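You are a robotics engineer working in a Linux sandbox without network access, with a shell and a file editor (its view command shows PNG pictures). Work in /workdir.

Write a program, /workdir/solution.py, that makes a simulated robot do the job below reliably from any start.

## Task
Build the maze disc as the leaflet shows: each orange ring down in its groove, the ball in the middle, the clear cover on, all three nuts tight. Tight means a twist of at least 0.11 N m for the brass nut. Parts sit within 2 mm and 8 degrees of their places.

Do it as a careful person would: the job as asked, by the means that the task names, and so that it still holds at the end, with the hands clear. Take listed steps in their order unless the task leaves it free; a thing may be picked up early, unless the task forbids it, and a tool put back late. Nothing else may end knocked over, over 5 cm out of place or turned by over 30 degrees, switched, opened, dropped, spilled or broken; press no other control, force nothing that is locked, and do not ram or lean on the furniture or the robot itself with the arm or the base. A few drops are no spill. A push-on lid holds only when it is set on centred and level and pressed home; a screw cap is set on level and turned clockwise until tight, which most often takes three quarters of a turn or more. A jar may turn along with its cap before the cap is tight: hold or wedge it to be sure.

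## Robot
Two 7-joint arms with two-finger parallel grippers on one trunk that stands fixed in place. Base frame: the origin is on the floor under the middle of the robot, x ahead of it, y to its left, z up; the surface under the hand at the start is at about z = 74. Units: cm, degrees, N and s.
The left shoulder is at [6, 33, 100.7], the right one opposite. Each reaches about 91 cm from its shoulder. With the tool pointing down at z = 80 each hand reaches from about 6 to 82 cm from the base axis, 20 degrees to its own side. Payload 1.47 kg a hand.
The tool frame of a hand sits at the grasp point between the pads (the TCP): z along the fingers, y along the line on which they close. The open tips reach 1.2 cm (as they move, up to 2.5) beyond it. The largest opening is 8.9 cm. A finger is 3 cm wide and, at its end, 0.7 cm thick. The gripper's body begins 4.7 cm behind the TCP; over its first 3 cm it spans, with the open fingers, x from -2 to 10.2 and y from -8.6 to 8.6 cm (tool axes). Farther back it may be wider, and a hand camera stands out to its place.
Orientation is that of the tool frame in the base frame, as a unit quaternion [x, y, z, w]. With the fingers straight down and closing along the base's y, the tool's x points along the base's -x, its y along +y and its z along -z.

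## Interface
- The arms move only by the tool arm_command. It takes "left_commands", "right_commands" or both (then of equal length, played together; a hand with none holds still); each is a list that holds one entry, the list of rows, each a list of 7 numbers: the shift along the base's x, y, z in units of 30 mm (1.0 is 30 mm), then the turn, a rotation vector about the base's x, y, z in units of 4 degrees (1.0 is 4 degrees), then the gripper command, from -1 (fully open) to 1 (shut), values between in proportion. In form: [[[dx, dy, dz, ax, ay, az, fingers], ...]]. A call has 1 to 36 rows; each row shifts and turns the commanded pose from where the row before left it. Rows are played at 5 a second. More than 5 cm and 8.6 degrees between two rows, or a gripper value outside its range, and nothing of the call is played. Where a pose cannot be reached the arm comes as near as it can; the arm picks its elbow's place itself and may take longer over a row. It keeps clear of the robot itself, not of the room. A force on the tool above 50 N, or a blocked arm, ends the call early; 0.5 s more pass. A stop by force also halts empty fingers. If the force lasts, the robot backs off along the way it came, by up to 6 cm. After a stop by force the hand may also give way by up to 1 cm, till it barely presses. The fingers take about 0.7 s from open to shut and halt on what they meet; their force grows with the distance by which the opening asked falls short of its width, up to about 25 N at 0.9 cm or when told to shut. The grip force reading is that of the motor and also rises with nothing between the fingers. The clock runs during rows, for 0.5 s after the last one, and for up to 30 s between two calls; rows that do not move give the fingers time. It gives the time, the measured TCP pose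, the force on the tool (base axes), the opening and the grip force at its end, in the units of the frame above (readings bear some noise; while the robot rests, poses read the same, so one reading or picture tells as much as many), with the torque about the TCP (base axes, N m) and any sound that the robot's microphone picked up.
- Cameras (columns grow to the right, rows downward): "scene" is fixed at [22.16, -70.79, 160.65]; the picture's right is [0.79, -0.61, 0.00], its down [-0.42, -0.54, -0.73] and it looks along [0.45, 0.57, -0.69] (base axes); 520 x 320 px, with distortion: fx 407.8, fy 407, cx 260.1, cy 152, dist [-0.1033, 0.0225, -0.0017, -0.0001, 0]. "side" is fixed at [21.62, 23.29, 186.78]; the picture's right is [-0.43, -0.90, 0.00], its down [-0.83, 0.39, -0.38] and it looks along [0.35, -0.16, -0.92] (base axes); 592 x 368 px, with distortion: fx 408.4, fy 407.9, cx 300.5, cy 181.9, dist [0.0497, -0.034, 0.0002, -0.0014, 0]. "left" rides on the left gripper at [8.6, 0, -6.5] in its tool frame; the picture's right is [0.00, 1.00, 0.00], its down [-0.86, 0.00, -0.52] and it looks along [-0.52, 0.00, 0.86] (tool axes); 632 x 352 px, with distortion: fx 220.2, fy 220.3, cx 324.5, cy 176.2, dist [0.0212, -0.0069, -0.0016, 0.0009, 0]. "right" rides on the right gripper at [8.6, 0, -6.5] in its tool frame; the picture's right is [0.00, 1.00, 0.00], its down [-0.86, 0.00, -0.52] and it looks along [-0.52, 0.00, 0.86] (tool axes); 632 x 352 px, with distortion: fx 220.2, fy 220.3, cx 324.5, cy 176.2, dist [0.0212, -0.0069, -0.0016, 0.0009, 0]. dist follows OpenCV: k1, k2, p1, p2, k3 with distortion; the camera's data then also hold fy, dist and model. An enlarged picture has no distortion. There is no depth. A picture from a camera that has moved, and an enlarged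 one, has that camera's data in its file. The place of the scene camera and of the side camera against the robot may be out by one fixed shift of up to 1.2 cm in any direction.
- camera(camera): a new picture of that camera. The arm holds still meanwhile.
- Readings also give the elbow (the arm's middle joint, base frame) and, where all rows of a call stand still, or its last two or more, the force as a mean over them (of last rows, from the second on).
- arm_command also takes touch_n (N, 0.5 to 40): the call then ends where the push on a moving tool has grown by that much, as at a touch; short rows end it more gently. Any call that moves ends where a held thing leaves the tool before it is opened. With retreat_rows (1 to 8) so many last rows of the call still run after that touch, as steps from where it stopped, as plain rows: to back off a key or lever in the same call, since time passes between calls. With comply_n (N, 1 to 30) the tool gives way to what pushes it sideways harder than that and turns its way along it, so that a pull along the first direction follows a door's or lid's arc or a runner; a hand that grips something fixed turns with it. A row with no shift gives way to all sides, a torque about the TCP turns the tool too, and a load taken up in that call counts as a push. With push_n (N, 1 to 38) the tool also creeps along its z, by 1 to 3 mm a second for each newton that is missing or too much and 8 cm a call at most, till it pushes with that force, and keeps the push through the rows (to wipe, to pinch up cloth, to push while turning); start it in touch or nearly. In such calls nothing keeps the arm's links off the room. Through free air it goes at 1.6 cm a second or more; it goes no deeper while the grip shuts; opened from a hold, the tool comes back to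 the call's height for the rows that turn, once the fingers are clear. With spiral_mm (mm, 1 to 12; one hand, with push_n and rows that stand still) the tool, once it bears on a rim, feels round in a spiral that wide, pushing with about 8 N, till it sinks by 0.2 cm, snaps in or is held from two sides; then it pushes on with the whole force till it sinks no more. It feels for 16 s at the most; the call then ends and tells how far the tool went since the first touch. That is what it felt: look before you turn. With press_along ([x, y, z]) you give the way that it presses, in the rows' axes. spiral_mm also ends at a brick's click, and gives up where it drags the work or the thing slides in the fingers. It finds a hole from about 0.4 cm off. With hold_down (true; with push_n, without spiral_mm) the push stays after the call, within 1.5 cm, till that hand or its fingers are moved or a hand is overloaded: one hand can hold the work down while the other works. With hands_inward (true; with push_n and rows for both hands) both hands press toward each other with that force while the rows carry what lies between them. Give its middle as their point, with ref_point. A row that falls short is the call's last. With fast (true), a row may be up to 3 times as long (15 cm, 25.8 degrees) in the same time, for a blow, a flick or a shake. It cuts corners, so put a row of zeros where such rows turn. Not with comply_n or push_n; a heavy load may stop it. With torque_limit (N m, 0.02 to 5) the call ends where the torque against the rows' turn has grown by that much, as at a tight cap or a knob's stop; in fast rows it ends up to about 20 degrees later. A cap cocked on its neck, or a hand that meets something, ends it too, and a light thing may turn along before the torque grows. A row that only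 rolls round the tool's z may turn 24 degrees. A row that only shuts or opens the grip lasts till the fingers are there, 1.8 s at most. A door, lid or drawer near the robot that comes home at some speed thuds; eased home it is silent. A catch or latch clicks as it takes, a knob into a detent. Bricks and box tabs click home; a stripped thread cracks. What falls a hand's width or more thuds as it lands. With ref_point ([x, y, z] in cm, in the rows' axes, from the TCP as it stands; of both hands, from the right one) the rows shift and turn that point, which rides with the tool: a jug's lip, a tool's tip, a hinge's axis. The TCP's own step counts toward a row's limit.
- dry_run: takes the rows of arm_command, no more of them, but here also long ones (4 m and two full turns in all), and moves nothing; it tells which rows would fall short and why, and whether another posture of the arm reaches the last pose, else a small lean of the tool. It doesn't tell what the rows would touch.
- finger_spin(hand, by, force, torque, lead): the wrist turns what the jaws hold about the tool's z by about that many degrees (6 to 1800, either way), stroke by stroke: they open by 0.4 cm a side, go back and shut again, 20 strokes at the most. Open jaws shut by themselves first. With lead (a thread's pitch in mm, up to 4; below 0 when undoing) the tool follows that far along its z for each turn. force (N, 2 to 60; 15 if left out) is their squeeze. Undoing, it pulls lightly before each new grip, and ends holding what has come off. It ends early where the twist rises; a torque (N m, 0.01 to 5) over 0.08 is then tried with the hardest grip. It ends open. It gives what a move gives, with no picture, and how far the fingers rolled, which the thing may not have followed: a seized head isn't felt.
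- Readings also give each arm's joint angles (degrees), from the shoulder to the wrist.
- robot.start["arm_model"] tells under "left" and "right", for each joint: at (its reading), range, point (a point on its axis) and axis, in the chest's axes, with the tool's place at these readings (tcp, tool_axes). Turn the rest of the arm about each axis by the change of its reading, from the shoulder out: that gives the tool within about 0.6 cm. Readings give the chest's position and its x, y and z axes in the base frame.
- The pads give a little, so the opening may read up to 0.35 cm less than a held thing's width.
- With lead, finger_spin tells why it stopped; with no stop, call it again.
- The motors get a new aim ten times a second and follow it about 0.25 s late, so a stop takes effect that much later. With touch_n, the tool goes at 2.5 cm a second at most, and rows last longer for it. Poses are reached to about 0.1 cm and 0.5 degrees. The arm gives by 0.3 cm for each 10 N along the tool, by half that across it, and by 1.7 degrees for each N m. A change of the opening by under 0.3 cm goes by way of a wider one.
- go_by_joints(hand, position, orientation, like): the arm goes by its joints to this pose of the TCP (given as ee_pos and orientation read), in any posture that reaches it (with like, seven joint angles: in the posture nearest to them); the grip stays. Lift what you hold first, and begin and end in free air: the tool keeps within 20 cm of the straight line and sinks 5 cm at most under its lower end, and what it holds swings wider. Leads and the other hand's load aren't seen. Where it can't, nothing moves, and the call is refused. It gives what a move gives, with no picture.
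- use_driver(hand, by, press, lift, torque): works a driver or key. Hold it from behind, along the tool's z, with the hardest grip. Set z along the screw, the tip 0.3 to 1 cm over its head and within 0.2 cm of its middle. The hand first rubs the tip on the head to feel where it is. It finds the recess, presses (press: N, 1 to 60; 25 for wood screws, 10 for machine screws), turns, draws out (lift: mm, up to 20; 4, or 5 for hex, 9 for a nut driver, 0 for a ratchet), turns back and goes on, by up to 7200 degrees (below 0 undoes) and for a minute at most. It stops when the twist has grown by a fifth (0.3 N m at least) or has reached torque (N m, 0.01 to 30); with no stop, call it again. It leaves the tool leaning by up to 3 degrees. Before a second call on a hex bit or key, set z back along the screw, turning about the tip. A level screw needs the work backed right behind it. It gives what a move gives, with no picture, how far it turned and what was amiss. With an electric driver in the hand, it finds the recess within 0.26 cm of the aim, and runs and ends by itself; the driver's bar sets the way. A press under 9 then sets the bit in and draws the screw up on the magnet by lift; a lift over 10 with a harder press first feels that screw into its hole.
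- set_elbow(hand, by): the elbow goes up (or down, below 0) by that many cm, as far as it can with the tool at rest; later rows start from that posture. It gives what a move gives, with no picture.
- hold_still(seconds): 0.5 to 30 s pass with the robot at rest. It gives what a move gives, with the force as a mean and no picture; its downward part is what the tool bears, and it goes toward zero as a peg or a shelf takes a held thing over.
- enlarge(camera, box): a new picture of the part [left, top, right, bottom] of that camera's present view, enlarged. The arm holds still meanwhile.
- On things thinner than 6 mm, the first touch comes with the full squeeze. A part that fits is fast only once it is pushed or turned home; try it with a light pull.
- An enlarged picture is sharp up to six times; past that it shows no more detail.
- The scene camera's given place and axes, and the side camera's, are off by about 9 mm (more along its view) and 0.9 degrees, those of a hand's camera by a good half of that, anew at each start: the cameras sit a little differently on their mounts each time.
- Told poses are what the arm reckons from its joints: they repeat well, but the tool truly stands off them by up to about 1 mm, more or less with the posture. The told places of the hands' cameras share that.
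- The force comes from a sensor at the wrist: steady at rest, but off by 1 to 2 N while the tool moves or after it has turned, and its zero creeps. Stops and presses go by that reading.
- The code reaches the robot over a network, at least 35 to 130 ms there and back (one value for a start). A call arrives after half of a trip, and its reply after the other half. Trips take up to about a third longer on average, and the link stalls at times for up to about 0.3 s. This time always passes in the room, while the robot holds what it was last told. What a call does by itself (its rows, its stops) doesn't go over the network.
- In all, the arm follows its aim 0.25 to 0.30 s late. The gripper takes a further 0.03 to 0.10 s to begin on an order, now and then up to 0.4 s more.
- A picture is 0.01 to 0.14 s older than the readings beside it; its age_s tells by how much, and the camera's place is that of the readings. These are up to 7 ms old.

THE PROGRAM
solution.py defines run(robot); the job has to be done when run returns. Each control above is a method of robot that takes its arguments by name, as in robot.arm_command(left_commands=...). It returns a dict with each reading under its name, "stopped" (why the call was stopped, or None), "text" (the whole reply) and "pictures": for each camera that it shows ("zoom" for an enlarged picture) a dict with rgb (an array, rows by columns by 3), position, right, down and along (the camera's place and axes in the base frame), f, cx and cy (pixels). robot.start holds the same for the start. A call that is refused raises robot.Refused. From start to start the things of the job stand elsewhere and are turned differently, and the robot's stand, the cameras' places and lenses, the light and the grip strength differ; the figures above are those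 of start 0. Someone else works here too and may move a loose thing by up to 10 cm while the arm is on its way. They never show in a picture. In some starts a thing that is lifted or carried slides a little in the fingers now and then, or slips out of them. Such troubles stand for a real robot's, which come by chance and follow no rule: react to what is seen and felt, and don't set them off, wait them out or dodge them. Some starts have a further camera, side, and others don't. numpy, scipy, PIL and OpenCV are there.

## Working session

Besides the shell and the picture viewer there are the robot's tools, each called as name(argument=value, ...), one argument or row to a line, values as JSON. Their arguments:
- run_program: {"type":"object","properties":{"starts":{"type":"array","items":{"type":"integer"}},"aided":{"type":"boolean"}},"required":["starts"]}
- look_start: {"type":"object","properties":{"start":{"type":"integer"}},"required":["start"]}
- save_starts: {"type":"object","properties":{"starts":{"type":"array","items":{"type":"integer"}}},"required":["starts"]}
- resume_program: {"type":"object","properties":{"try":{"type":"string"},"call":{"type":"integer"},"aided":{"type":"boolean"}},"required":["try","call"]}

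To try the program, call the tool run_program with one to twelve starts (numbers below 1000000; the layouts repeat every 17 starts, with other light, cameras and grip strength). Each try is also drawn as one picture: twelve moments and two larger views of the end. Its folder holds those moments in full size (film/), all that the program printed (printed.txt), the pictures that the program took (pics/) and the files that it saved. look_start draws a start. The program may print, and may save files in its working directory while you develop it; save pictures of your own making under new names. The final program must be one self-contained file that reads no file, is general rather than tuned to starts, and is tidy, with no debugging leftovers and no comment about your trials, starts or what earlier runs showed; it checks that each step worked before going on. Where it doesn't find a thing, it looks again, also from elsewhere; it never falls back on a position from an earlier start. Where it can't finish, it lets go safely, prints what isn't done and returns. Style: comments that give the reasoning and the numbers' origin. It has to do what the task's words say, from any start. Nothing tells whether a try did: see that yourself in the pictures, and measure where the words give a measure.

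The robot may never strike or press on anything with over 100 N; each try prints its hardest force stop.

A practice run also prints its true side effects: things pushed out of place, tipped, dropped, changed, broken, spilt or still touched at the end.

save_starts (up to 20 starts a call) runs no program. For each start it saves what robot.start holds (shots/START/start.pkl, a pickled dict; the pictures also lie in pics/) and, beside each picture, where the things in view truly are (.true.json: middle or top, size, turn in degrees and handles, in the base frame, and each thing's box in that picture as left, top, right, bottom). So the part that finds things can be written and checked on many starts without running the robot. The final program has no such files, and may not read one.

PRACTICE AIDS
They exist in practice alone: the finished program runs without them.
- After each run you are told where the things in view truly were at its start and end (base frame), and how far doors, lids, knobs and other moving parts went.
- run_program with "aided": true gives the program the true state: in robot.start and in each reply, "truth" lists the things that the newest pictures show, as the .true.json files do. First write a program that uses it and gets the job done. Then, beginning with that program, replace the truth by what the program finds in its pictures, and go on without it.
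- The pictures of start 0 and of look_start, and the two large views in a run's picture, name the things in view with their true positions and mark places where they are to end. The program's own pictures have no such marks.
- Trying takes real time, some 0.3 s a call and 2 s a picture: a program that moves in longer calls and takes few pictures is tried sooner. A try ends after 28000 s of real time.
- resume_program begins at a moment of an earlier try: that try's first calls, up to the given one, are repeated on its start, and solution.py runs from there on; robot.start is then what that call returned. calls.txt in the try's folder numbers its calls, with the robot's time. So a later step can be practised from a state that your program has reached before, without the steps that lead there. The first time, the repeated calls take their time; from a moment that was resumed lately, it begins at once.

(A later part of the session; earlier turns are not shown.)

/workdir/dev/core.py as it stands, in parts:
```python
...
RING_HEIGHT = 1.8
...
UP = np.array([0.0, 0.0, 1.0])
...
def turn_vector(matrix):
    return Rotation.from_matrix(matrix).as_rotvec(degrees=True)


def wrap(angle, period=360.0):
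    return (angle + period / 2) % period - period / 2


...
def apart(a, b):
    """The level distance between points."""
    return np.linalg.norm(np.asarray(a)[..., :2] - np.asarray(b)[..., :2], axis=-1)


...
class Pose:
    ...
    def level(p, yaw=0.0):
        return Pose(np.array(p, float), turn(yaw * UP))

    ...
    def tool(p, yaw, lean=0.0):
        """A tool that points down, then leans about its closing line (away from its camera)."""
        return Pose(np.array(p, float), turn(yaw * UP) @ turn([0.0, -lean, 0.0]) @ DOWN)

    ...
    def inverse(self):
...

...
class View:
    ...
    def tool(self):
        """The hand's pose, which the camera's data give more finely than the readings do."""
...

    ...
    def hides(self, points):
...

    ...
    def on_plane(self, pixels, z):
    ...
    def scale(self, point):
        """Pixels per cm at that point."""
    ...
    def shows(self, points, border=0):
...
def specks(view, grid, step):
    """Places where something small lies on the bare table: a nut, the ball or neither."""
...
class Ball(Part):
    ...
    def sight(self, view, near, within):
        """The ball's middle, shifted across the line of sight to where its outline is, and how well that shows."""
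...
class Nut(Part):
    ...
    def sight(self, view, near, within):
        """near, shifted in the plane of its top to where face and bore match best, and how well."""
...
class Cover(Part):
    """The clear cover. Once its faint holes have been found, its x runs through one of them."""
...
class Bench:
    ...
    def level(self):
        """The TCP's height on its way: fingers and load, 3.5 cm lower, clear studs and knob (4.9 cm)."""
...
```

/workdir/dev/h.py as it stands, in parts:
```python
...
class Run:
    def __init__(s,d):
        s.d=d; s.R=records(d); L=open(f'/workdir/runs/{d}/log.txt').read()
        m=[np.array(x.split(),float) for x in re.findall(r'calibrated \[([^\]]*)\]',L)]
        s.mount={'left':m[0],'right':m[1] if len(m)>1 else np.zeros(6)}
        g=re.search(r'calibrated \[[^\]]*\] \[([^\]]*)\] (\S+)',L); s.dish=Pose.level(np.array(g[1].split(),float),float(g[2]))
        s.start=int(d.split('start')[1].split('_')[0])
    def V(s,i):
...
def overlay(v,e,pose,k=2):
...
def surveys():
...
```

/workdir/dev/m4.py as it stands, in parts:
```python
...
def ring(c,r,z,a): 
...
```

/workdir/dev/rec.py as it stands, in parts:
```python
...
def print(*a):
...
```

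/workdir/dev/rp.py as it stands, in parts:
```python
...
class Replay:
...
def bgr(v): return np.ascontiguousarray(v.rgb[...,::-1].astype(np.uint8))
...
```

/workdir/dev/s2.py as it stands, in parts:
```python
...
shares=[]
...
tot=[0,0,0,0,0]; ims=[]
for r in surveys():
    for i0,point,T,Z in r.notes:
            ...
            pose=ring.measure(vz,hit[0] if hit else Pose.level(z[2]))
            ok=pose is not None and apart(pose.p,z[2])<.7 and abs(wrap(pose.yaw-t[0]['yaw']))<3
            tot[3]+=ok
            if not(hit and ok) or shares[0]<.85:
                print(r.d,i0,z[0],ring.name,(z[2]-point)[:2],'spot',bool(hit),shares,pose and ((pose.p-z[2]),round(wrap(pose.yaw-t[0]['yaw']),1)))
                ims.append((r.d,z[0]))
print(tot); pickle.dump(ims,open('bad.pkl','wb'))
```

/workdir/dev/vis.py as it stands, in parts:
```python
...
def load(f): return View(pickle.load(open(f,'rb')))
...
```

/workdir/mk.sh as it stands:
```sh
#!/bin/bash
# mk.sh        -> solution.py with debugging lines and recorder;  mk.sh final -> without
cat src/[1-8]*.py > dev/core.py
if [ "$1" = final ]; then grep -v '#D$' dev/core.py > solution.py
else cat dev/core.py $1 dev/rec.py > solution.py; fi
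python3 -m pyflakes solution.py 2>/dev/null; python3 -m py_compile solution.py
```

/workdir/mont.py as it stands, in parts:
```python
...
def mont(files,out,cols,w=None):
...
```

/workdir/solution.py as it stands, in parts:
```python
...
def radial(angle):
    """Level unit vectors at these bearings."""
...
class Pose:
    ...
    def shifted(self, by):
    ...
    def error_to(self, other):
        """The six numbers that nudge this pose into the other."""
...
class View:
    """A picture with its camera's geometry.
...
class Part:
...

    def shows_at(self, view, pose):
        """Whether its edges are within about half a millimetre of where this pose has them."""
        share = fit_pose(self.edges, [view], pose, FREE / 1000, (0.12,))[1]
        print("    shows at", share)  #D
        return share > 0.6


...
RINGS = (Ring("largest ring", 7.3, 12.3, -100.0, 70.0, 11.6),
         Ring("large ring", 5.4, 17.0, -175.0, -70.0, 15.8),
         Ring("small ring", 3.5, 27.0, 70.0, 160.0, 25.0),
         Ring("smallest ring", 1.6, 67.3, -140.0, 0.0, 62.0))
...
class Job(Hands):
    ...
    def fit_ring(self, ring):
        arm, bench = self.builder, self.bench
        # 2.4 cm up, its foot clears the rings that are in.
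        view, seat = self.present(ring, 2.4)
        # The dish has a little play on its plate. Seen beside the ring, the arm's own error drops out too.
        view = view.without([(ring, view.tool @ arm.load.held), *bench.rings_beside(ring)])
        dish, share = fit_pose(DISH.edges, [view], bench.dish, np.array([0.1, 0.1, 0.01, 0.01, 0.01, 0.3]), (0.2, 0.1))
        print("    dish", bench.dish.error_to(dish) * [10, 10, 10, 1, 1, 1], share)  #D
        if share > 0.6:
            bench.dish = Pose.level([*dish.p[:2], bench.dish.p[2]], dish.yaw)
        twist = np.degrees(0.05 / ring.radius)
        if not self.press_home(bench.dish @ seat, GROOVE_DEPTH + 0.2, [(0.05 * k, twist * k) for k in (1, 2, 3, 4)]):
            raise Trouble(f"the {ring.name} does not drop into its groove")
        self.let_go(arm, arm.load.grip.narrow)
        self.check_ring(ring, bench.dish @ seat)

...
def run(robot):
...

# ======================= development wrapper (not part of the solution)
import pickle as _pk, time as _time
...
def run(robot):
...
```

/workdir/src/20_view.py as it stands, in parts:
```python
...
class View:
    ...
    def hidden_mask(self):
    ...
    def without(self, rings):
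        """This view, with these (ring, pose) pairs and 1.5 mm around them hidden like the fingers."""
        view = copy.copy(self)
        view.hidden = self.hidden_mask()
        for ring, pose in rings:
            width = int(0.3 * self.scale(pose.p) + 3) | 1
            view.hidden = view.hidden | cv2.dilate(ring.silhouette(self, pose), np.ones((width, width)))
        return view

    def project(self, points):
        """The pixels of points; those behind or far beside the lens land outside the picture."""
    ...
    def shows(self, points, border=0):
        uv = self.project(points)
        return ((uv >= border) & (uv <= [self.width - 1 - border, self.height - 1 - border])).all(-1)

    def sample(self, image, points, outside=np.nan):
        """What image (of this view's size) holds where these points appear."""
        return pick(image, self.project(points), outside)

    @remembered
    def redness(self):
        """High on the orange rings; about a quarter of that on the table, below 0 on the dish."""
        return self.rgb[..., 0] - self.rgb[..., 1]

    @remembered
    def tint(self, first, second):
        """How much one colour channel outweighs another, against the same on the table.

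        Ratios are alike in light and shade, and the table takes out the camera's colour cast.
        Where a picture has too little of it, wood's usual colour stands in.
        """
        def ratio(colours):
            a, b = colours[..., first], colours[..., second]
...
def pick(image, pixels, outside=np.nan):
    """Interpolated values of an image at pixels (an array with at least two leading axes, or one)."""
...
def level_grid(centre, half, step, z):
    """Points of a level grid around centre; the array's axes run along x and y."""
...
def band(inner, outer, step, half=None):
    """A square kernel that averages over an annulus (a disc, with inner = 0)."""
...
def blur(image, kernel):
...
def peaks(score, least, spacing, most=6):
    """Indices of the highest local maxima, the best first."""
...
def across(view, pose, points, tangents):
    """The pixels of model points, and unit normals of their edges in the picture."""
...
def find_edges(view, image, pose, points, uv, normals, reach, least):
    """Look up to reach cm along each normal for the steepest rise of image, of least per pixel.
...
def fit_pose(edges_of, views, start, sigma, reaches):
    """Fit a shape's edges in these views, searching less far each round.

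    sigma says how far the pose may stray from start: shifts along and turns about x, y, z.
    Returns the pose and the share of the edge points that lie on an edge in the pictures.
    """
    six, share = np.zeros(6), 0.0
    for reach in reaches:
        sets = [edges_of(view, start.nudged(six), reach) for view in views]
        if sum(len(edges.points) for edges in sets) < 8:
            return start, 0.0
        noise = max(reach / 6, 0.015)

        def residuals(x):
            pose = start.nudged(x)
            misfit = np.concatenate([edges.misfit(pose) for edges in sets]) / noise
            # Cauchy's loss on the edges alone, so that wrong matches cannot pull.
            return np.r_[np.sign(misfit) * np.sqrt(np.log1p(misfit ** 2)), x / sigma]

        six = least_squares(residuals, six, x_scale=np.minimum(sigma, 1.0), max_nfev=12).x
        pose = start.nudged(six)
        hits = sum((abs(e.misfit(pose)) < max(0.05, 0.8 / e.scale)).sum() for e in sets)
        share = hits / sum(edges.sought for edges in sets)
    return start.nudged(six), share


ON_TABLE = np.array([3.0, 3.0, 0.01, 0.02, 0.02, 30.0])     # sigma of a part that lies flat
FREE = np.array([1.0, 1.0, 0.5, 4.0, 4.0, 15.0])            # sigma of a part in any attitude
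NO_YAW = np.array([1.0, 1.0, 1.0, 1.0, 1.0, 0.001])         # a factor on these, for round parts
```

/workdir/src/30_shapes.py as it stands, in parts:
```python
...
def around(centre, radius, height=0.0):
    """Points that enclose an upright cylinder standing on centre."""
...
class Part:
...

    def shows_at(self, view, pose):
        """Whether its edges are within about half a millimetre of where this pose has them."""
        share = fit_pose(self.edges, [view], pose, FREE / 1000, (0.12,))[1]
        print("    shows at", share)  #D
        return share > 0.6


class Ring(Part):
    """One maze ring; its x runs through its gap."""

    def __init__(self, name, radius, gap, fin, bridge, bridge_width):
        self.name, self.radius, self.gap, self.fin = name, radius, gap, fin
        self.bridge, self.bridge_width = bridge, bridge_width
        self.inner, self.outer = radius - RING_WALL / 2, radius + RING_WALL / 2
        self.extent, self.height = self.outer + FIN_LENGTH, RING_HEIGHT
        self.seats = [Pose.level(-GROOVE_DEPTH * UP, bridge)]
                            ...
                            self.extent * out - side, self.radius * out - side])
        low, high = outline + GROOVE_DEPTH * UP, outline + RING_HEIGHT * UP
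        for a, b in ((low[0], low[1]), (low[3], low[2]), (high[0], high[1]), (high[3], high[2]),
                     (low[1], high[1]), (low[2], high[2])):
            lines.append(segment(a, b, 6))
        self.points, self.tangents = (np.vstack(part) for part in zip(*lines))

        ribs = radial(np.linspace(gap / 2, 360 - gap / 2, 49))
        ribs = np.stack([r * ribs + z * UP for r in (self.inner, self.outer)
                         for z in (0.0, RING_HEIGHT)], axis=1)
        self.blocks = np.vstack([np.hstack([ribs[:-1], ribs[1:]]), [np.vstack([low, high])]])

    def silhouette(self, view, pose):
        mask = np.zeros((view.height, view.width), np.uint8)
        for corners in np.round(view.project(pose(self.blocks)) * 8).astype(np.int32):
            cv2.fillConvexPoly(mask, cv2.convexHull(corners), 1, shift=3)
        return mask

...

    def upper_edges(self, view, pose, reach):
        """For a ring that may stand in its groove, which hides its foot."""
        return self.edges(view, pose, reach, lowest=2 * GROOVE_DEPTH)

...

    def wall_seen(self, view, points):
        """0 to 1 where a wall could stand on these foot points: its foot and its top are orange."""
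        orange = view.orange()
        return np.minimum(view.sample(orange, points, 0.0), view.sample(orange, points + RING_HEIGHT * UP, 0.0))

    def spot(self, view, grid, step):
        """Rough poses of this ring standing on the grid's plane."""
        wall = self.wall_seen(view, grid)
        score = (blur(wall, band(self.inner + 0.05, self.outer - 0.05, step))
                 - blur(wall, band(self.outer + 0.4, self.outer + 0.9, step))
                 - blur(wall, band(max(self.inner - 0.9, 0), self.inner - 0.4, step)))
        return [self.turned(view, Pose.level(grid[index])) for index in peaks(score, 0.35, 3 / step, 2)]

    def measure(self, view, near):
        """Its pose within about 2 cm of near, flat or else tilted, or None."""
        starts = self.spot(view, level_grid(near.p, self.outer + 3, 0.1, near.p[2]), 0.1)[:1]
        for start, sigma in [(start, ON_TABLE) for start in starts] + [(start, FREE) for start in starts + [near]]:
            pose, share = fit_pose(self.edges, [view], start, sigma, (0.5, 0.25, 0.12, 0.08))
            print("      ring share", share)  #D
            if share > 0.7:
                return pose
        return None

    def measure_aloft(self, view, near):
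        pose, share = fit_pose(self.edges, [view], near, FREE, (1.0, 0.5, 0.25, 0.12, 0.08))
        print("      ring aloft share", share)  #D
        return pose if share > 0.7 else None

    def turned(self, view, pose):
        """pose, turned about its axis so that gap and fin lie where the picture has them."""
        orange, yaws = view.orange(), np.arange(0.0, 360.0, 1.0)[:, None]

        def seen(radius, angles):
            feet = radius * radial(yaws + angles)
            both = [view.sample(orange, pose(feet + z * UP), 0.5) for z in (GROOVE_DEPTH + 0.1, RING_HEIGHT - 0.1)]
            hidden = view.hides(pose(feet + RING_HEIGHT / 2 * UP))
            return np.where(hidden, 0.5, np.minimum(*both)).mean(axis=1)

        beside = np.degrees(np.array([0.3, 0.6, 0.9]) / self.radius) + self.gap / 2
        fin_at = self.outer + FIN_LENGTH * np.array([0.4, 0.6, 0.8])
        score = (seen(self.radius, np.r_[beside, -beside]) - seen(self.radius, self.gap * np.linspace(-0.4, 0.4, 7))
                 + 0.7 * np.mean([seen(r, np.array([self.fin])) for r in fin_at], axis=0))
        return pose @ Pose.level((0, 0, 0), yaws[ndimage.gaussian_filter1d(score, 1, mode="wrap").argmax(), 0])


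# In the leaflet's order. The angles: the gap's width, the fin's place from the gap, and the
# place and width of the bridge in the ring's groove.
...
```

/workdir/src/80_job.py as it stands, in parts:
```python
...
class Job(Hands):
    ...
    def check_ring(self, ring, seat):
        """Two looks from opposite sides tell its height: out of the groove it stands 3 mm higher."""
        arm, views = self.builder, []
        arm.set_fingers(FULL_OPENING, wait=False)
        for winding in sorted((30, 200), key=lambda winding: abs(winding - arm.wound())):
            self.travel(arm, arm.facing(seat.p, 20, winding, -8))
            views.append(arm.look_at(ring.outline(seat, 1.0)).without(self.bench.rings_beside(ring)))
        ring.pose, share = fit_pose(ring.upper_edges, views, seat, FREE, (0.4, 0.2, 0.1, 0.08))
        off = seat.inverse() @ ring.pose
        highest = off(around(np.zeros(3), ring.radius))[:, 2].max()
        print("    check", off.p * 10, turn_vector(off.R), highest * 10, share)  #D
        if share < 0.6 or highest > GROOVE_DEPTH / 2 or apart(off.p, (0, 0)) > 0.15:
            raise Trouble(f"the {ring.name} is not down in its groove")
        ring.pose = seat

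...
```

View /workdir/dev/o.png

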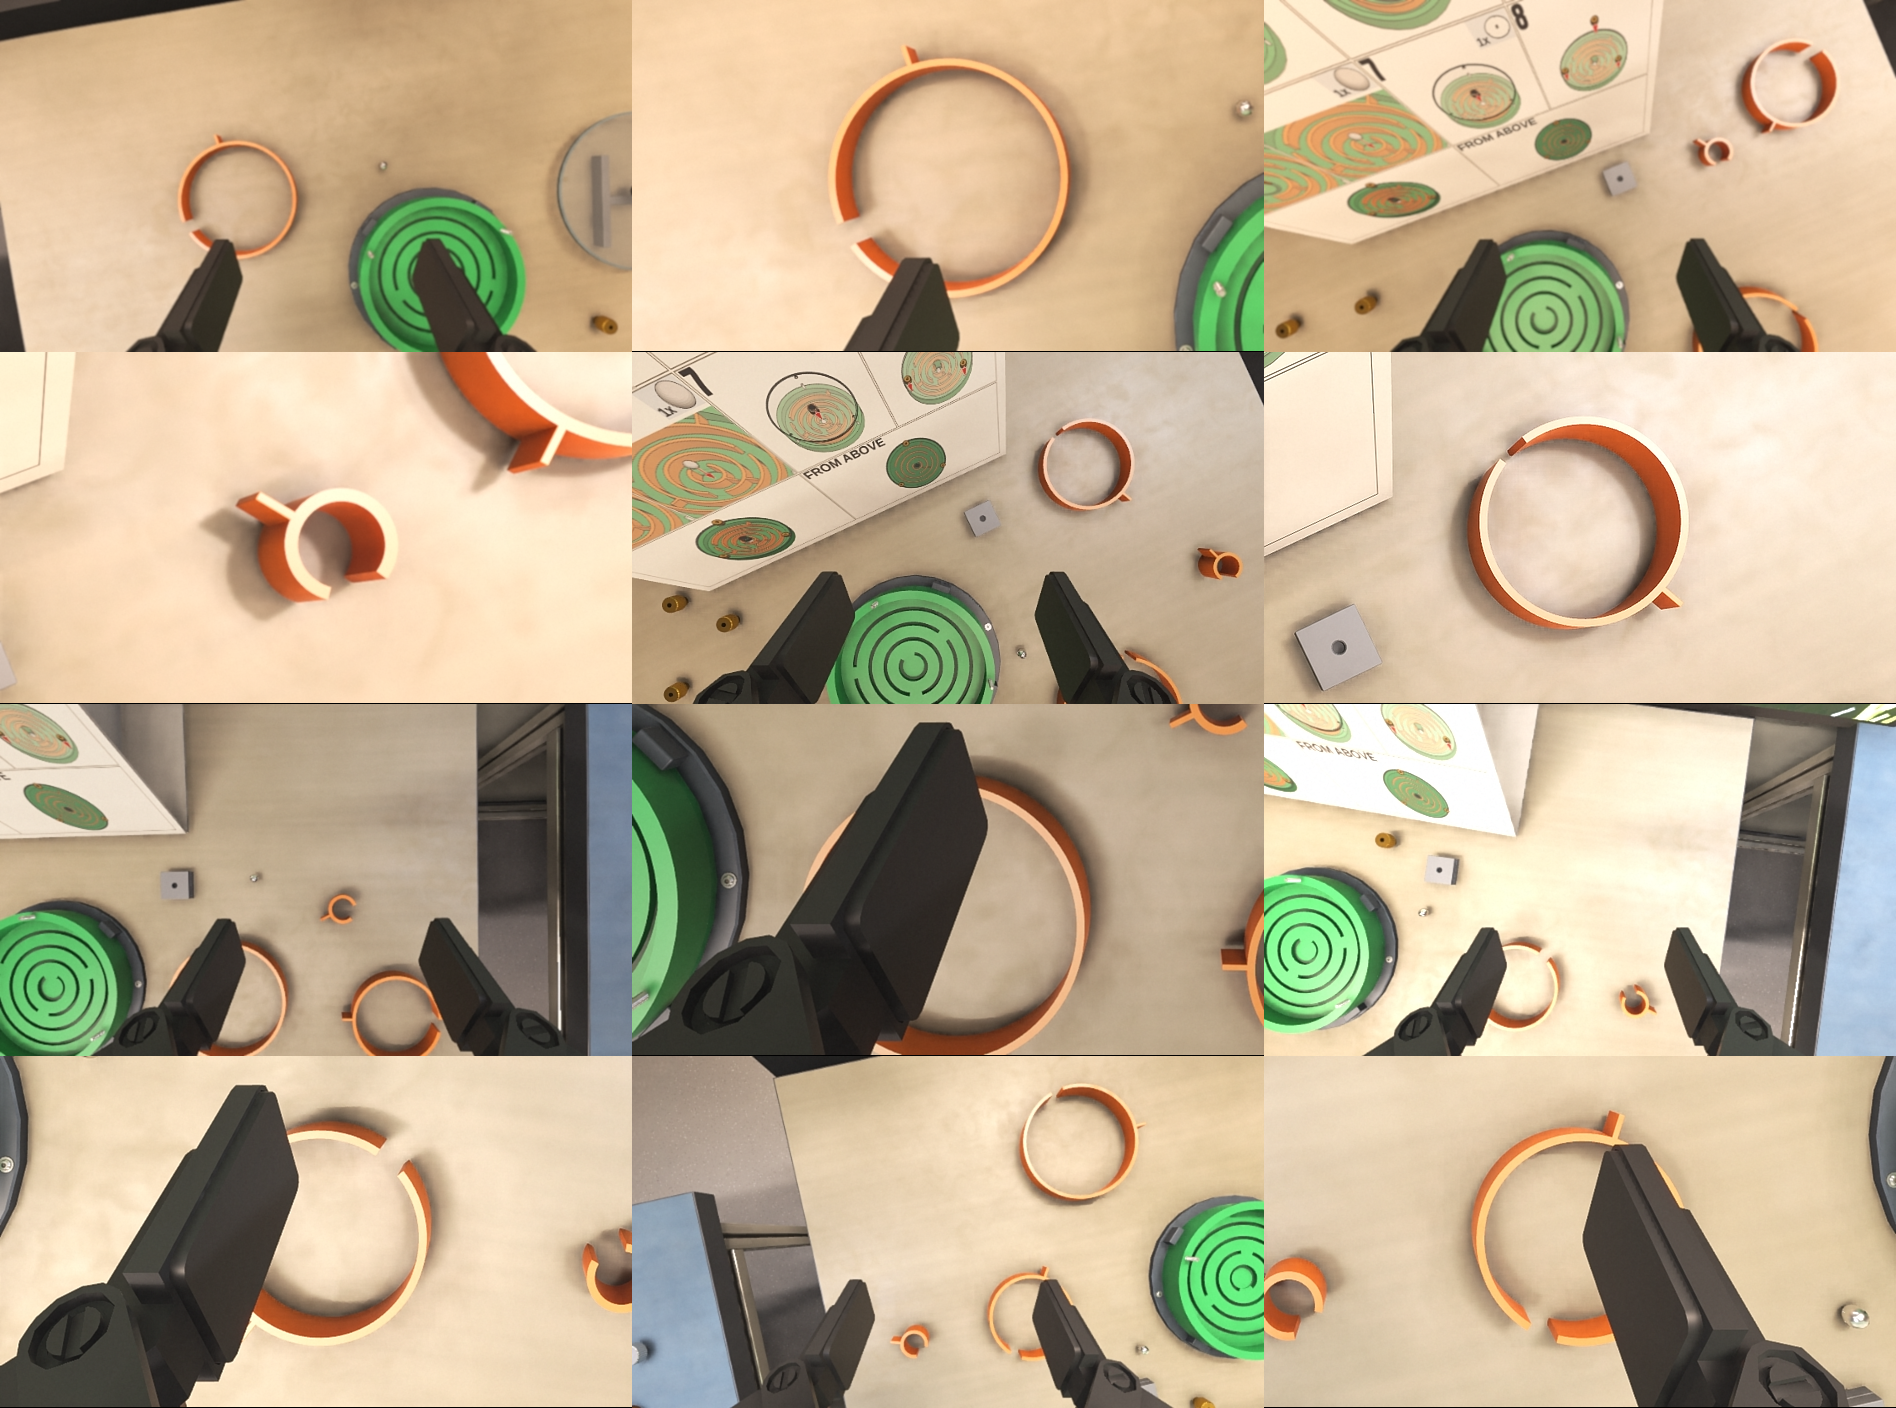

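```bash
cd /workdir && python3 - <<'EOF'
import re
p='src/30_shapes.py'; s=open(p).read()
a=s.index('    def silhouette(self, view, pose):'); b=s.index('    def upper_edges(')
s=s[:a]+'''    def faces(self, view, pose):
        """A picture of it alone: SIDE or TOP where that face shows, else 0."""
        faces = np.zeros((view.height, view.width), np.uint8)
        corners = np.round(view.project(pose(self.blocks)) * 8).astype(np.int32)
        for face, blocks in ((SIDE, corners), (TOP, corners[:, 4:])):
            for block in blocks:
                cv2.fillConvexPoly(faces, cv2.convexHull(block), face, shift=3)
        return faces

    def edges(self, view, pose, reach, lowest=-1.0):
        """The top may glare and look like the table, or be shaded and look like the sides. So a wide
        search looks only for where a side's orange begins, and a narrow one for any change of colour."""
        uv, normals = across(view, pose, self.points, self.tangents)
        faces = self.faces(view, pose)
        ahead, behind = (np.round(pick(faces, uv + step * normals, 0.0)) for step in (2, -2))
        normals = normals * np.sign(ahead - behind)[:, None]
        keep, image = abs(ahead - behind) == SIDE, 60 * cv2.blur(view.orange(), (3, 3))
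        if reach < 0.17:
            keep, image = np.where(self.points[:, 2] == RING_HEIGHT, ahead != behind, keep), view.rgb
        keep &= self.points[:, 2] > lowest
        return find_edges(view, image, pose, self.points[keep], uv[keep], normals[keep], reach, least=4.0)

'''+s[b:]
s=s.replace('''        ribs = np.stack([r * ribs + z * UP for r in (self.inner, self.outer)
                         for z in (0.0, RING_HEIGHT)], axis=1)
        self.blocks = np.vstack([np.hstack([ribs[:-1], ribs[1:]]), [np.vstack([low, high])]])
''','''        feet = np.stack([r * ends for r in (self.inner, self.outer) for ends in (ribs[:-1], ribs[1:])], axis=1)
        self.blocks = np.vstack([np.hstack([feet, feet + RING_HEIGHT * UP]), [np.vstack([low, high])]])
''')
s=s.replace('''class Ring(Part):''','''TOP, SIDE = 1, 2          # a ring's faces


class Ring(Part):''')
a=s.index('    def wall_seen('); b=s.index('# In the leaflet\'s order.')
s=s[:a]+'''    def spot(self, view, grid, step):
        """Rough places of this ring standing on the grid's plane: a circle with orange above it."""
        orange = np.array([view.sample(view.orange(), grid + z * UP, 0.0) for z in np.linspace(0, RING_HEIGHT, 5)])
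        score = (blur(orange.mean(axis=0), band(self.inner + 0.05, self.outer - 0.05, step))
                 - blur(orange.min(axis=0), band(self.outer + 0.4, self.outer + 0.9, step))
                 - blur(orange.min(axis=0), band(max(self.inner - 0.9, 0), self.inner - 0.4, step)))
        return [Pose.level(grid[index]) for index in peaks(score, 0.35, 3 / step, 2)]

    def measure(self, view, near):
        """Its pose within about 2 cm of near, flat or else tilted, or None."""
        starts = self.spot(view, level_grid(near.p, self.outer + 3, 0.1, near.p[2]), 0.1)[:1]
        for start, sigma in [(start, ON_TABLE) for start in starts] + [(start, FREE) for start in starts + [near]]:
            centred = fit_pose(self.edges, [view], start, sigma * NO_YAW, (0.5, 0.25, 0.12))[0]
            pose, share = fit_pose(self.edges, [view], self.turned(view, centred), sigma, (0.25, 0.12, 0.08))
            print("      ring share", share)  #D
            if share > 0.7:
                return pose
        return None

    def measure_aloft(self, view, near):
        pose, share = fit_pose(self.edges, [view], near, FREE, (1.0, 0.5, 0.25, 0.12, 0.08))
        print("      ring aloft share", share)  #D
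        return pose if share > 0.7 else None

    def turned(self, view, pose):
        """pose, turned about its axis so that gap and fin lie where the picture has them.

        A side that isn't orange speaks against a turn; a top, which may glare, hardly does.
        """
        votes = {face: (view.orange() - doubt) * (view.hidden_mask() == 0) for face, doubt in ((SIDE, 0.5), (TOP, 0.2))}

        def score(pose):
            faces = self.faces(view, pose)
            return sum(votes[face][faces == face].sum() for face in votes)

        yaws = np.arange(0.0, 360.0, np.degrees(0.25 / self.extent))
        return max((pose @ Pose.level((0, 0, 0), yaw) for yaw in yaws), key=score)


'''+s[b:]
open(p,'w').write(s)
p='src/20_view.py'; s=open(p).read()
s=s.replace('cv2.dilate(ring.silhouette(self, pose), np.ones((width, width)))','cv2.dilate(ring.faces(self, pose), np.ones((width, width)))')
s=s.replace('''    @remembered
    def redness(self):
        """High on the orange rings; about a quarter of that on the table, below 0 on the dish."""
        return self.rgb[..., 0] - self.rgb[..., 1]

''','')
s=s.replace('''        if sum(len(edges.points) for edges in sets) < 8:
            return start, 0.0
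''','''        if sum(len(edges.points) for edges in sets) < 8:
            share = 0.0
            continue
''')
open(p,'w').write(s)
p='dev/h.py'; s=open(p).read()
s=s.replace("s.start=int(","\n        first=[k['camera'] for n,k,r in s.R if n=='enlarge'][0]\n        if first=='right': s.mount={'right':m[0],'left':m[1]}\n        s.start=int(")
open(p,'w').write(s)
p='dev/s2.py'; s=open(p).read()
s=s.replace("wrap(pose.yaw-t[0]['yaw'])","wrap(pose.yaw-t[0]['yaw']-90-ring.bridge)").replace("shares[0]<.85","shares[0]<.75")
s=s.replace("for r in surveys():","first=[]\nfor r in surveys():\n    if r.start%2!=int(sys.argv[1]): continue").replace("tot[3]+=ok","tot[3]+=ok; first.append(shares[0])").replace("print(tot);","print(tot,np.percentile(first,[5,25,50,75]));")
open(p,'w').write(s)
EOF
./mk.sh && cd dev && export OMP_NUM_THREADS=1 OPENBLAS_NUM_THREADS=1 && time (python3 s2.py 0 > a.txt & python3 s2.py 1 > b.txt; wait; cat a.txt b.txt)
```

```text
[65, 65, 28, np.int64(65), 0] [0.91 0.94 0.95 0.97]
011_start19 29 30 largest ring [  0.06 -11.6 ] spot True [0.69, 0.72] (array([0.03, 0.09, 0.12]), np.float64(-0.3))
[75, 75, 31, np.int64(75), 0] [0.88 0.94 0.96 0.97]
real	0m53.782s
user	1m27.669s
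sys	0m16.028s
```

```bash
cd /workdir/dev && cat > s4.py <<'EOF'
# capture ring views of run 010 by replaying its own program, then compare old and new ring fits
from h import *
import importlib.util,types
src=open('/workdir/runs/010_start0/solution.py').read().split('# ======================= development')[0]
old=types.ModuleType('old'); sys.modules['old']=old; exec(compile(src,'old','exec'),old.__dict__); old.print=lambda *a:None
core.print=lambda *a:None
def conv(v):
    n=View.__new__(View); n.__dict__.update(v.__dict__); n.derived={}; n.told=Pose(v.told.p,v.told.R); n.pose=Pose(v.pose.p,v.pose.R); return n
cap=[]
fp=old.fit_pose
def fit(edges_of,views,start,sigma,reaches):
    r=fp(edges_of,views,start,sigma,reaches)
    o=getattr(edges_of,'__self__',None); who=sys._getframe(1).f_code.co_name
    if isinstance(o,old.Ring) and who in('measure_aloft','shows_at','check_ring') or who=='measure' and isinstance(o,old.Ring) and sys._getframe(2).f_code.co_name=='take':
        cap.append((who,o.name,[conv(v) for v in views],Pose(start.p,start.R),Pose(r[0].p,r[0].R),r[1]))
    return r
old.fit_pose=fit
try: old.run(Replay('010_start0'))
except BaseException as e: print(repr(e))
pickle.dump(cap,open('cap010.pkl','wb')); print(len(cap))
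EOF
time python3 s4.py; cat > s5.py <<'EOF'
from h import *
core.print=lambda *a:None
ims=[]
for who,name,views,start,res,share in pickle.load(open('cap010.pkl','rb')):
    ring=[r for r in RINGS if r.name==name][0]
    if who=='measure': p=ring.measure(views[0],start); s=fit_pose(ring.edges,views,p,FREE/1000,(.08,))[1]
    if who=='measure_aloft': p,s=fit_pose(ring.edges,views,start,FREE,(1.,.5,.25,.12,.08)); ims.append(overlay(views[0],ring.edges(views[0],p,.08),p))
    if who=='shows_at': p,s=fit_pose(ring.edges,views,start,FREE/1000,(.12,)); s=(round(s,2),[round(fit_pose(ring.edges,views,start.shifted(.15*radial(np.array(a))),FREE/1000,(.12,))[1],2) for a in (0,90,180,270)])
    if who=='check_ring':
        p,s=fit_pose(ring.upper_edges,views,start,FREE,(.16,.16,.12,.08)); q,s2=fit_pose(ring.upper_edges,views,start.shifted(-.3*UP),FREE,(.16,.16,.12,.08)); s=(round(s,2),round(s2,2),(q.p-p.p)*10)
    print(who,name,round(share,2),s,res.error_to(p)*[10,10,10,1,1,1])
for k,im in enumerate(ims[:4]): cv2.imwrite(f'x{k}.png',im)
os.system('cd /workdir; python3 mont.py dev/o.png 2 950 dev/x[0-3].png')
EOF
python3 s5.py | sed 's/np.float64//g'
```

```text
17
measure largest ring 0.91 0.9435146443514645 [ 0.02  0.02 -0.18 -0.02  0.03 -0.01]
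measure_aloft largest ring 0.97 0.9296636085626911 [-0.03 -0.09 -0.29 -0.1  -0.02 -0.07]
shows_at largest ring 0.86 ((0.62), [(0.34), (0.37), (0.07), (0.25)]) [ 0.02  0.   -0.    0.    0.    0.  ]
check_ring largest ring 0.93 ((0.99), (0.99), array([-0., -0.,  0.])) [ 0.07  0.01 -0.32  0.06  0.01 -0.02]
measure large ring 0.77 0.9623188405797102 [-0.16  0.05 -0.51  0.03  0.   -0.04]
measure large ring 0.98 0.9603399433427762 [ 0.04  0.09 -0.03 -0.02  0.   -0.  ]
measure_aloft large ring 0.98 0.98046875 [-0.03  0.19  0.09  0.13  0.06 -0.23]
shows_at large ring 0.97 ((0.91), [(0.05), (0.45), (0.06), (0.3)]) [ 0.01  0.01 -0.    0.   -0.   -0.  ]
check_ring large ring 0.96 ((1.0), (1.0), array([-0., -0., -0.])) [ 0.06  0.02 -0.41 -0.03 -0.26 -0.07]
measure small ring 0.97 0.9708029197080292 [ 0.03  0.02 -0.16 -0.    0.02  0.12]
measure_aloft small ring 0.99 0.9872881355932204 [ 0.01  0.03 -0.08  0.11 -0.06  0.03]
shows_at small ring 0.97 ((0.85), [(0.14), (0.27), (0.1), (0.24)]) [ 0.01  0.   -0.   -0.    0.    0.  ]
check_ring small ring 1.0 ((0.98), (0.98), array([-0.,  0., -0.])) [ 0.02  0.01 -0.25  0.17 -0.1   0.06]
measure smallest ring 0.98 0.9632352941176471 [-0.01 -0.12  0.06  0.01  0.    0.01]
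measure_aloft smallest ring 1.0 0.9327731092436975 [-0.06 -0.08  0.07 -0.38  0.52 -0.06]
shows_at smallest ring 1.0 ((0.88), [(0.2), (0.0), (0.3), (0.02)]) [-0.  0.  0.  0. -0. -0.]
check_ring smallest ring 0.96 ((0.98), (0.98), array([-0.,  0., -0.])) [ 0.11  0.07 -0.09  0.16 -0.47  0.2 ]
real	0m17.671s
user	0m15.784s
sys	0m2.499s
```

```bash
cd /workdir/dev && cat > s6.py <<'EOF'
from h import *
core.print=lambda *a:None
ims=[]
for who,name,views,start,res,share in pickle.load(open('cap010.pkl','rb')):
    ring=[r for r in RINGS if r.name==name][0]
    if who=='measure_aloft': p,s=fit_pose(ring.edges,views,start,FREE,(1.,.5,.25,.12,.08)); held=views[0].tool.inverse()@p; v0,p0=views[0],p
    if who=='shows_at':
        st=views[0].tool@held
        s0=fit_pose(ring.edges,views,st,FREE/1000,(.12,))[1]
        p,s=fit_pose(ring.edges,views,st,FREE,(.16,.12,.08)); print(name,s0,s,(st.inverse()@p).p*10,turn_vector((st.inverse()@p).R))
        if name in('largest ring','smallest ring'): ims+=[overlay(v0,ring.edges(v0,p0,.08),p0),overlay(views[0],ring.edges(views[0],st,.12),st)]
for k,im in enumerate(ims[:4]): cv2.imwrite(f'x{k}.png',im)
os.system('cd /workdir; python3 mont.py dev/o.png 2 950 dev/x[0-3].png')
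EOF
python3 s6.py
```

```text
largest ring 0.7247706422018348 0.875 [ 0.14 -0.18  0.07] [-0.19 -0.2  -0.03]
large ring 0.907103825136612 0.9456521739130435 [ 0.04  0.02 -0.03] [ 0.08 -0.05  0.11]
small ring 0.8529411764705882 0.9223300970873787 [-0.06 -0.01  0.62] [ 0.3  -0.33  0.64]
smallest ring 0.8571428571428571 0.8775510204081632 [-0.03 -0.   -0.28] [ 0.3  -0.21  0.31]
```

View /workdir/dev/o.png

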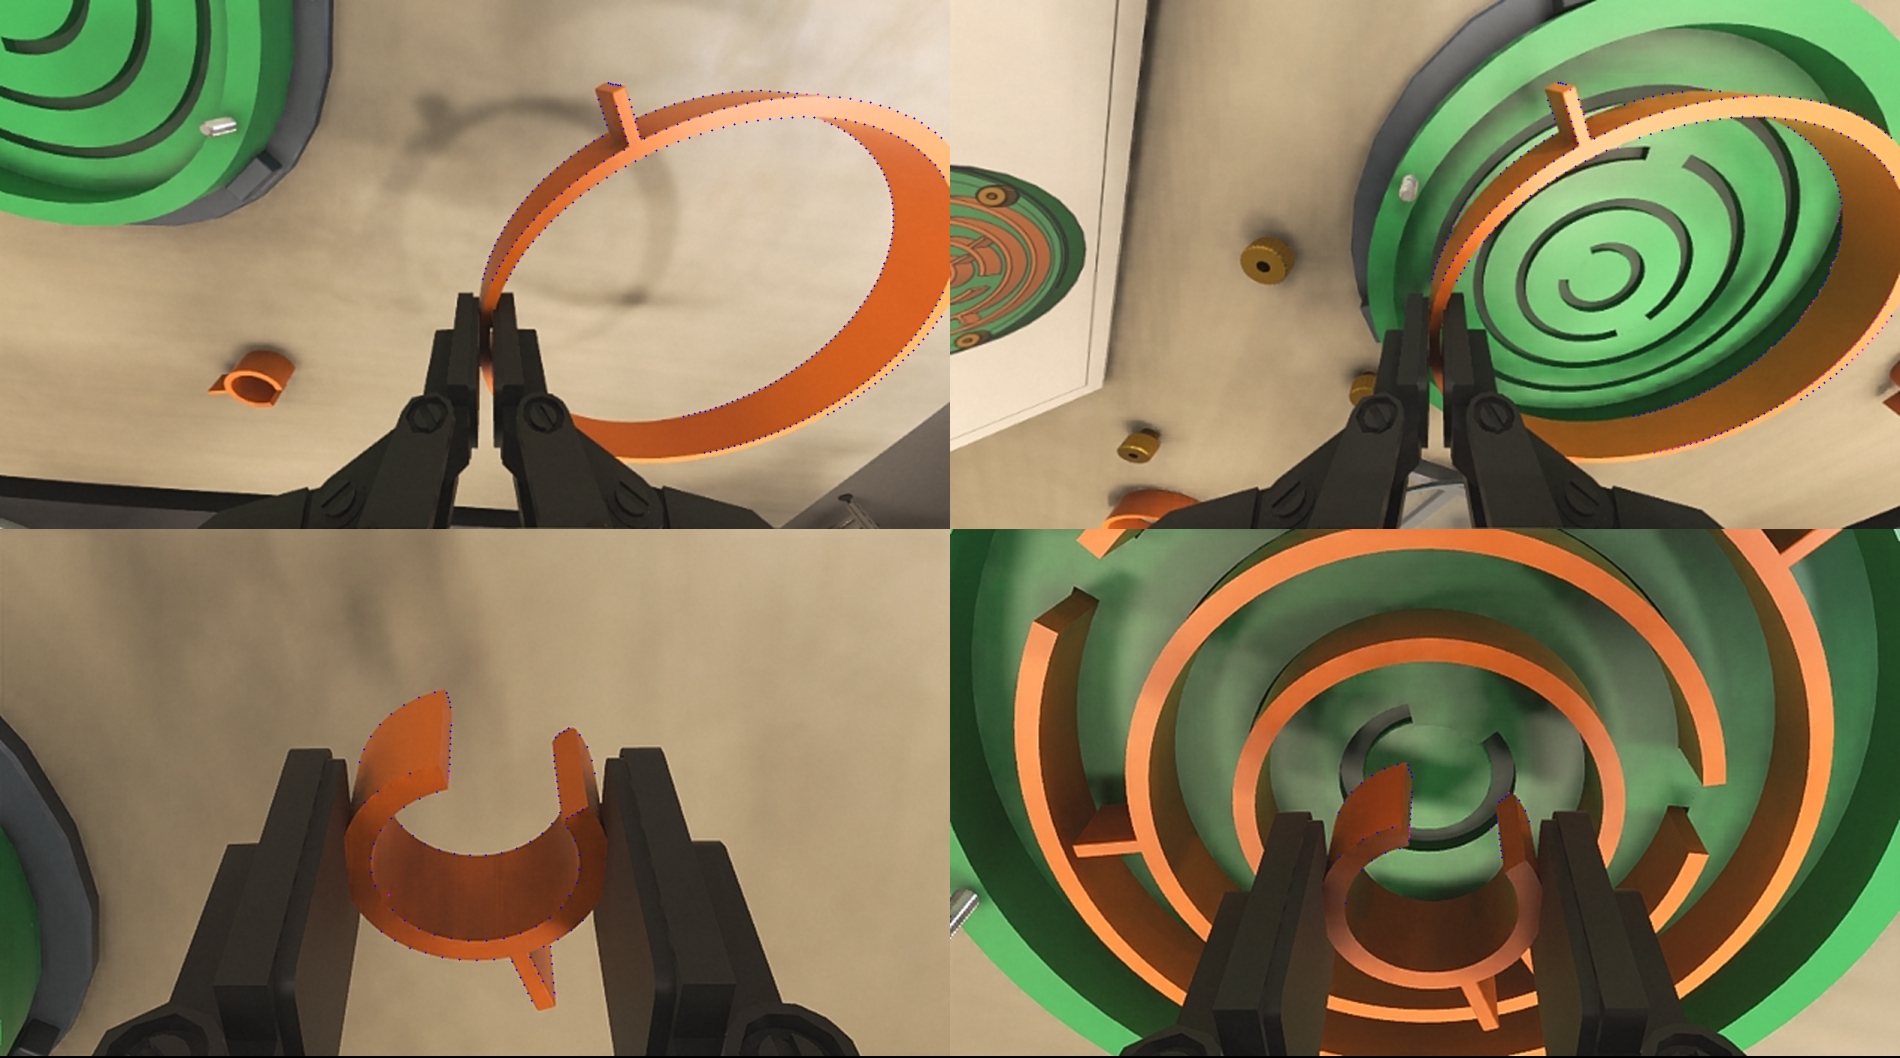

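```bash
cd /workdir && python3 - <<'EOF'
p='src/30_shapes.py'; s=open(p).read()
a=s.index('    def shows_at(self, view, pose):'); b=s.index('TOP, SIDE = 1, 2')
s=s[:a]+'''    def shows_at(self, view, pose):
        """Whether it is within a millimetre of this pose all round."""
        seen, share = fit_pose(self.edges, [view], pose, FREE / 20, (0.12, 0.12))
        rim = around(np.zeros(3), self.extent)
        print("    shows at", share, apart(seen(rim), pose(rim)).max() * 10)  #D
        return share > 0.65 and apart(seen(rim), pose(rim)).max() < 0.1


'''+s[b:]
open(p,'w').write(s)
p='src/80_job.py'; s=open(p).read()
s=s.replace("fit_pose(ring.upper_edges, views, seat, FREE, (0.4, 0.2, 0.1, 0.08))","fit_pose(ring.upper_edges, views, seat, FREE, (0.16, 0.16, 0.12, 0.08))")
open(p,'w').write(s)
EOF
./mk.sh && cd dev && cat > s7.py <<'EOF'
from h import *
core.print=lambda *a:None
ball,nut,cover=Ball(),Nut('n',0),Cover()
out=[]
for r in surveys():
    if r.start%2!=int(sys.argv[1]): continue
    for i0,point,T,Z in r.notes:
        v=r.V(i0); grid=level_grid(point,30,.15,74.)
        S=specks(v,grid,.15); C=[p for p in cover.spot(v,grid,.15) if (abs(p.p-point)[:2]<20).all()]
        for zi,name,p in Z:
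            if 'ring' in name: continue
            vz=r.V(zi); hid=bool(v.hides(np.array([p+.6*UP]))[0] or not v.shows(p,3))
            if 'cover' in name:
                t=[t for t in T if t['name']==name][0]
                hit=[q for q in C if apart(q.p,p)<2.5]
                q=cover.measure(vz,hit[0] if hit else Pose.level(p+UP))
                out.append((r.d,zi,name,hid,bool(hit),q and (q(.95*UP)-t['centre'],q.tilt,t['tilt']),(p-point)[:2],len(C)-len(hit)))
            else:
                hit=[q for q in S if apart(q.p,p)<1.2]; near=hit[0] if hit else Pose.level(p)
                m,sb=ball.sight(vz,near,2.); q,sn=nut.sight(vz,near,2.)
                m=vz.on_plane(vz.project(m),74.6)[0]
                out.append((r.d,zi,name,hid,bool(hit),sb,sn,apart(m if 'ball' in name else q.p,p),m,q.p,(p-point)[:2]))
pickle.dump(out,open(f'small{sys.argv[1]}.pkl','wb'))
EOF
cat > s8.py <<'EOF'
from h import *
O=pickle.load(open('small0.pkl','rb'))+pickle.load(open('small1.pkl','rb'))
for name in('steel ball','brass nut','false'):
    L=[o for o in O if o[2]==name and not o[3]]
    print(name,len(L),'spotted',sum(o[4] for o in L),'ball',np.percentile([o[5] for o in L],[0,10,50,90,100]),'nut',np.percentile([o[6] for o in L],[0,10,50,90,100]),'err',np.percentile([o[7] for o in L],[50,90,100]))
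    if name!='false': print('  missed',[(o[0][4:],o[1],o[-1].round()) for o in L if not o[4]])
    if name=='steel ball': print('  starts seen',len({o[0] for o in L if o[4]}))
L=[o for o in O if 'cover' in o[2]]
print('cover',len(L),sum(o[4] for o in L),sum(o[5] is not None for o in L),'false',sum(o[7] for o in L))
for o in L:
    if not o[4] or o[5] is None or abs(o[5][0]).max()>.35 or abs(o[5][1]-o[5][2])>1.5: print(' ',o[0],o[1],o[3:7])
EOF
export OMP_NUM_THREADS=1 OPENBLAS_NUM_THREADS=1; time (python3 s7.py 0 & python3 s7.py 1; wait); python3 s8.py | sed 's/np.float64//g;s/array//g'
```

```text
steel ball 36 spotted 1 ball [0.64 0.71 0.77 0.83 0.84] nut [0.36 0.42 0.45 0.52 0.55] err [0.13 0.24 0.3 ]
  missed [('start18', 56, ([-5., -8.])), ('start18', 62, ([-5., 16.])), ('start20', 53, ([ -0., -19.])), ('start20', 63, ([-0.,  5.])), ('start22', 52, ([-1., -8.])), ('start24', 56, ([ 1., -5.])), ('start24', 62, ([ 1., 19.])), ('start26', 65, ([-19.,  -2.])), ('start26', 73, ([ 9., -2.])), ('start28', 72, ([ 3., -1.])), ('start30', 52, ([-12., -14.])), ('start30', 69, ([16., 10.])), ('start32', 58, ([ -1., -12.])), ('start32', 66, ([-1., 12.])), ('start34', 58, ([  2., -11.])), ('start34', 64, ([ 2., 13.])), ('start38', 63, ([-2.,  3.])), ('start46', 52, ([-0., -8.])), ('start46', 65, ([-0., 16.])), ('start19', 31, ([-1.,  8.])), ('start21', 59, ([-2.,  3.])), ('start23', 33, ([ 9., -1.])), ('start23', 61, ([-19.,  -1.])), ('start25', 33, ([ 17., -14.])), ('start25', 58, ([-11., -14.])), ('start27', 66, ([-0., 10.])), ('start29', 53, ([-0., -8.])), ('start29', 67, ([-0., 16.])), ('start31', 63, ([-6., -9.])), ('start33', 53, ([-7., -2.])), ('start35', 60, ([-5., -8.])), ('start37', 57, ([ -0., -19.])), ('start37', 67, ([-0.,  5.])), ('start43', 65, ([-19.,  -2.])), ('start43',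 73, ([ 9., -2.]))]
  starts seen 1
brass nut 105 spotted 104 ball [0.4  0.43 0.47 0.53 0.59] nut [0.8  0.99 1.   1.   1.  ] err [0.11 0.18 0.24]
  missed [('start25', 49, ([ 4., -3.]))]
false 129 spotted 128 ball [0.21 0.3  0.39 0.52 0.71] nut [0.18 0.23 0.29 0.4  0.47] err [0.91 1.79 1.98]
cover 46 39 39 false 3
  012_start30 47 (True, False, None, ([-19.41,  14.98]))
  012_start32 38 (True, False, None, ([ 4.84, 15.61]))
  011_start19 37 (True, False, None, ([ 7.86, 15.3 ]))
  011_start25 39 (True, False, None, ([ 2.95, 13.75]))
  011_start27 35 (True, False, None, ([ 9.37, 14.71]))
  011_start27 50 (False, True, (([ 0.56, -0.01,  1.36]), (4.783283296014364), 0), ([-18.63,  14.71]))
  012_start33 36 (True, False, None, ([ 6.12, 17.94]))
  012_start35 38 (True, False, None, ([ 5.51, 14.13]))
real	0m43.019s
user	1m14.722s
sys	0m7.260s
```

```bash
cd /workdir/dev && cat > s9.py <<'EOF'
from h import *
O=pickle.load(open('small0.pkl','rb'))+pickle.load(open('small1.pkl','rb'))
runs={r.d:r for r in surveys()}
def crop(v,p,half,size=110):
    u=v.project(np.array(p)); h=half*v.scale(np.array(p))
    M=np.array([[size/2/h,0,size/2-u[0]*size/2/h],[0,size/2/h,size/2-u[1]*size/2/h]])
    return cv2.warpAffine(bgr(v),M,(size,size),flags=cv2.INTER_CUBIC)
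B=[o for o in O if o[2]=='steel ball' and not o[3]][::2][:16]; F=sorted([o for o in O if o[2]=='false' and not o[3]],key=lambda o:-o[5])[:32]
rows=[]
for L in (B,F[:16],F[16:]):
    a=[];b=[]
    for o in L:
        r=runs[o[0]]; i0=max(n[0] for n in r.notes if n[0]<o[1])
        a.append(crop(r.V(i0),o[8],2.5)); im=crop(r.V(o[1]),o[8],2.5); cv2.putText(im,'%.2f'%o[5],(2,12),0,.45,(0,0,255)); b.append(im)
    rows+=[np.hstack(a),np.hstack(b)]
cv2.imwrite('o.png',np.vstack(rows))
EOF
python3 s9.py
```

```text
(no output)
```

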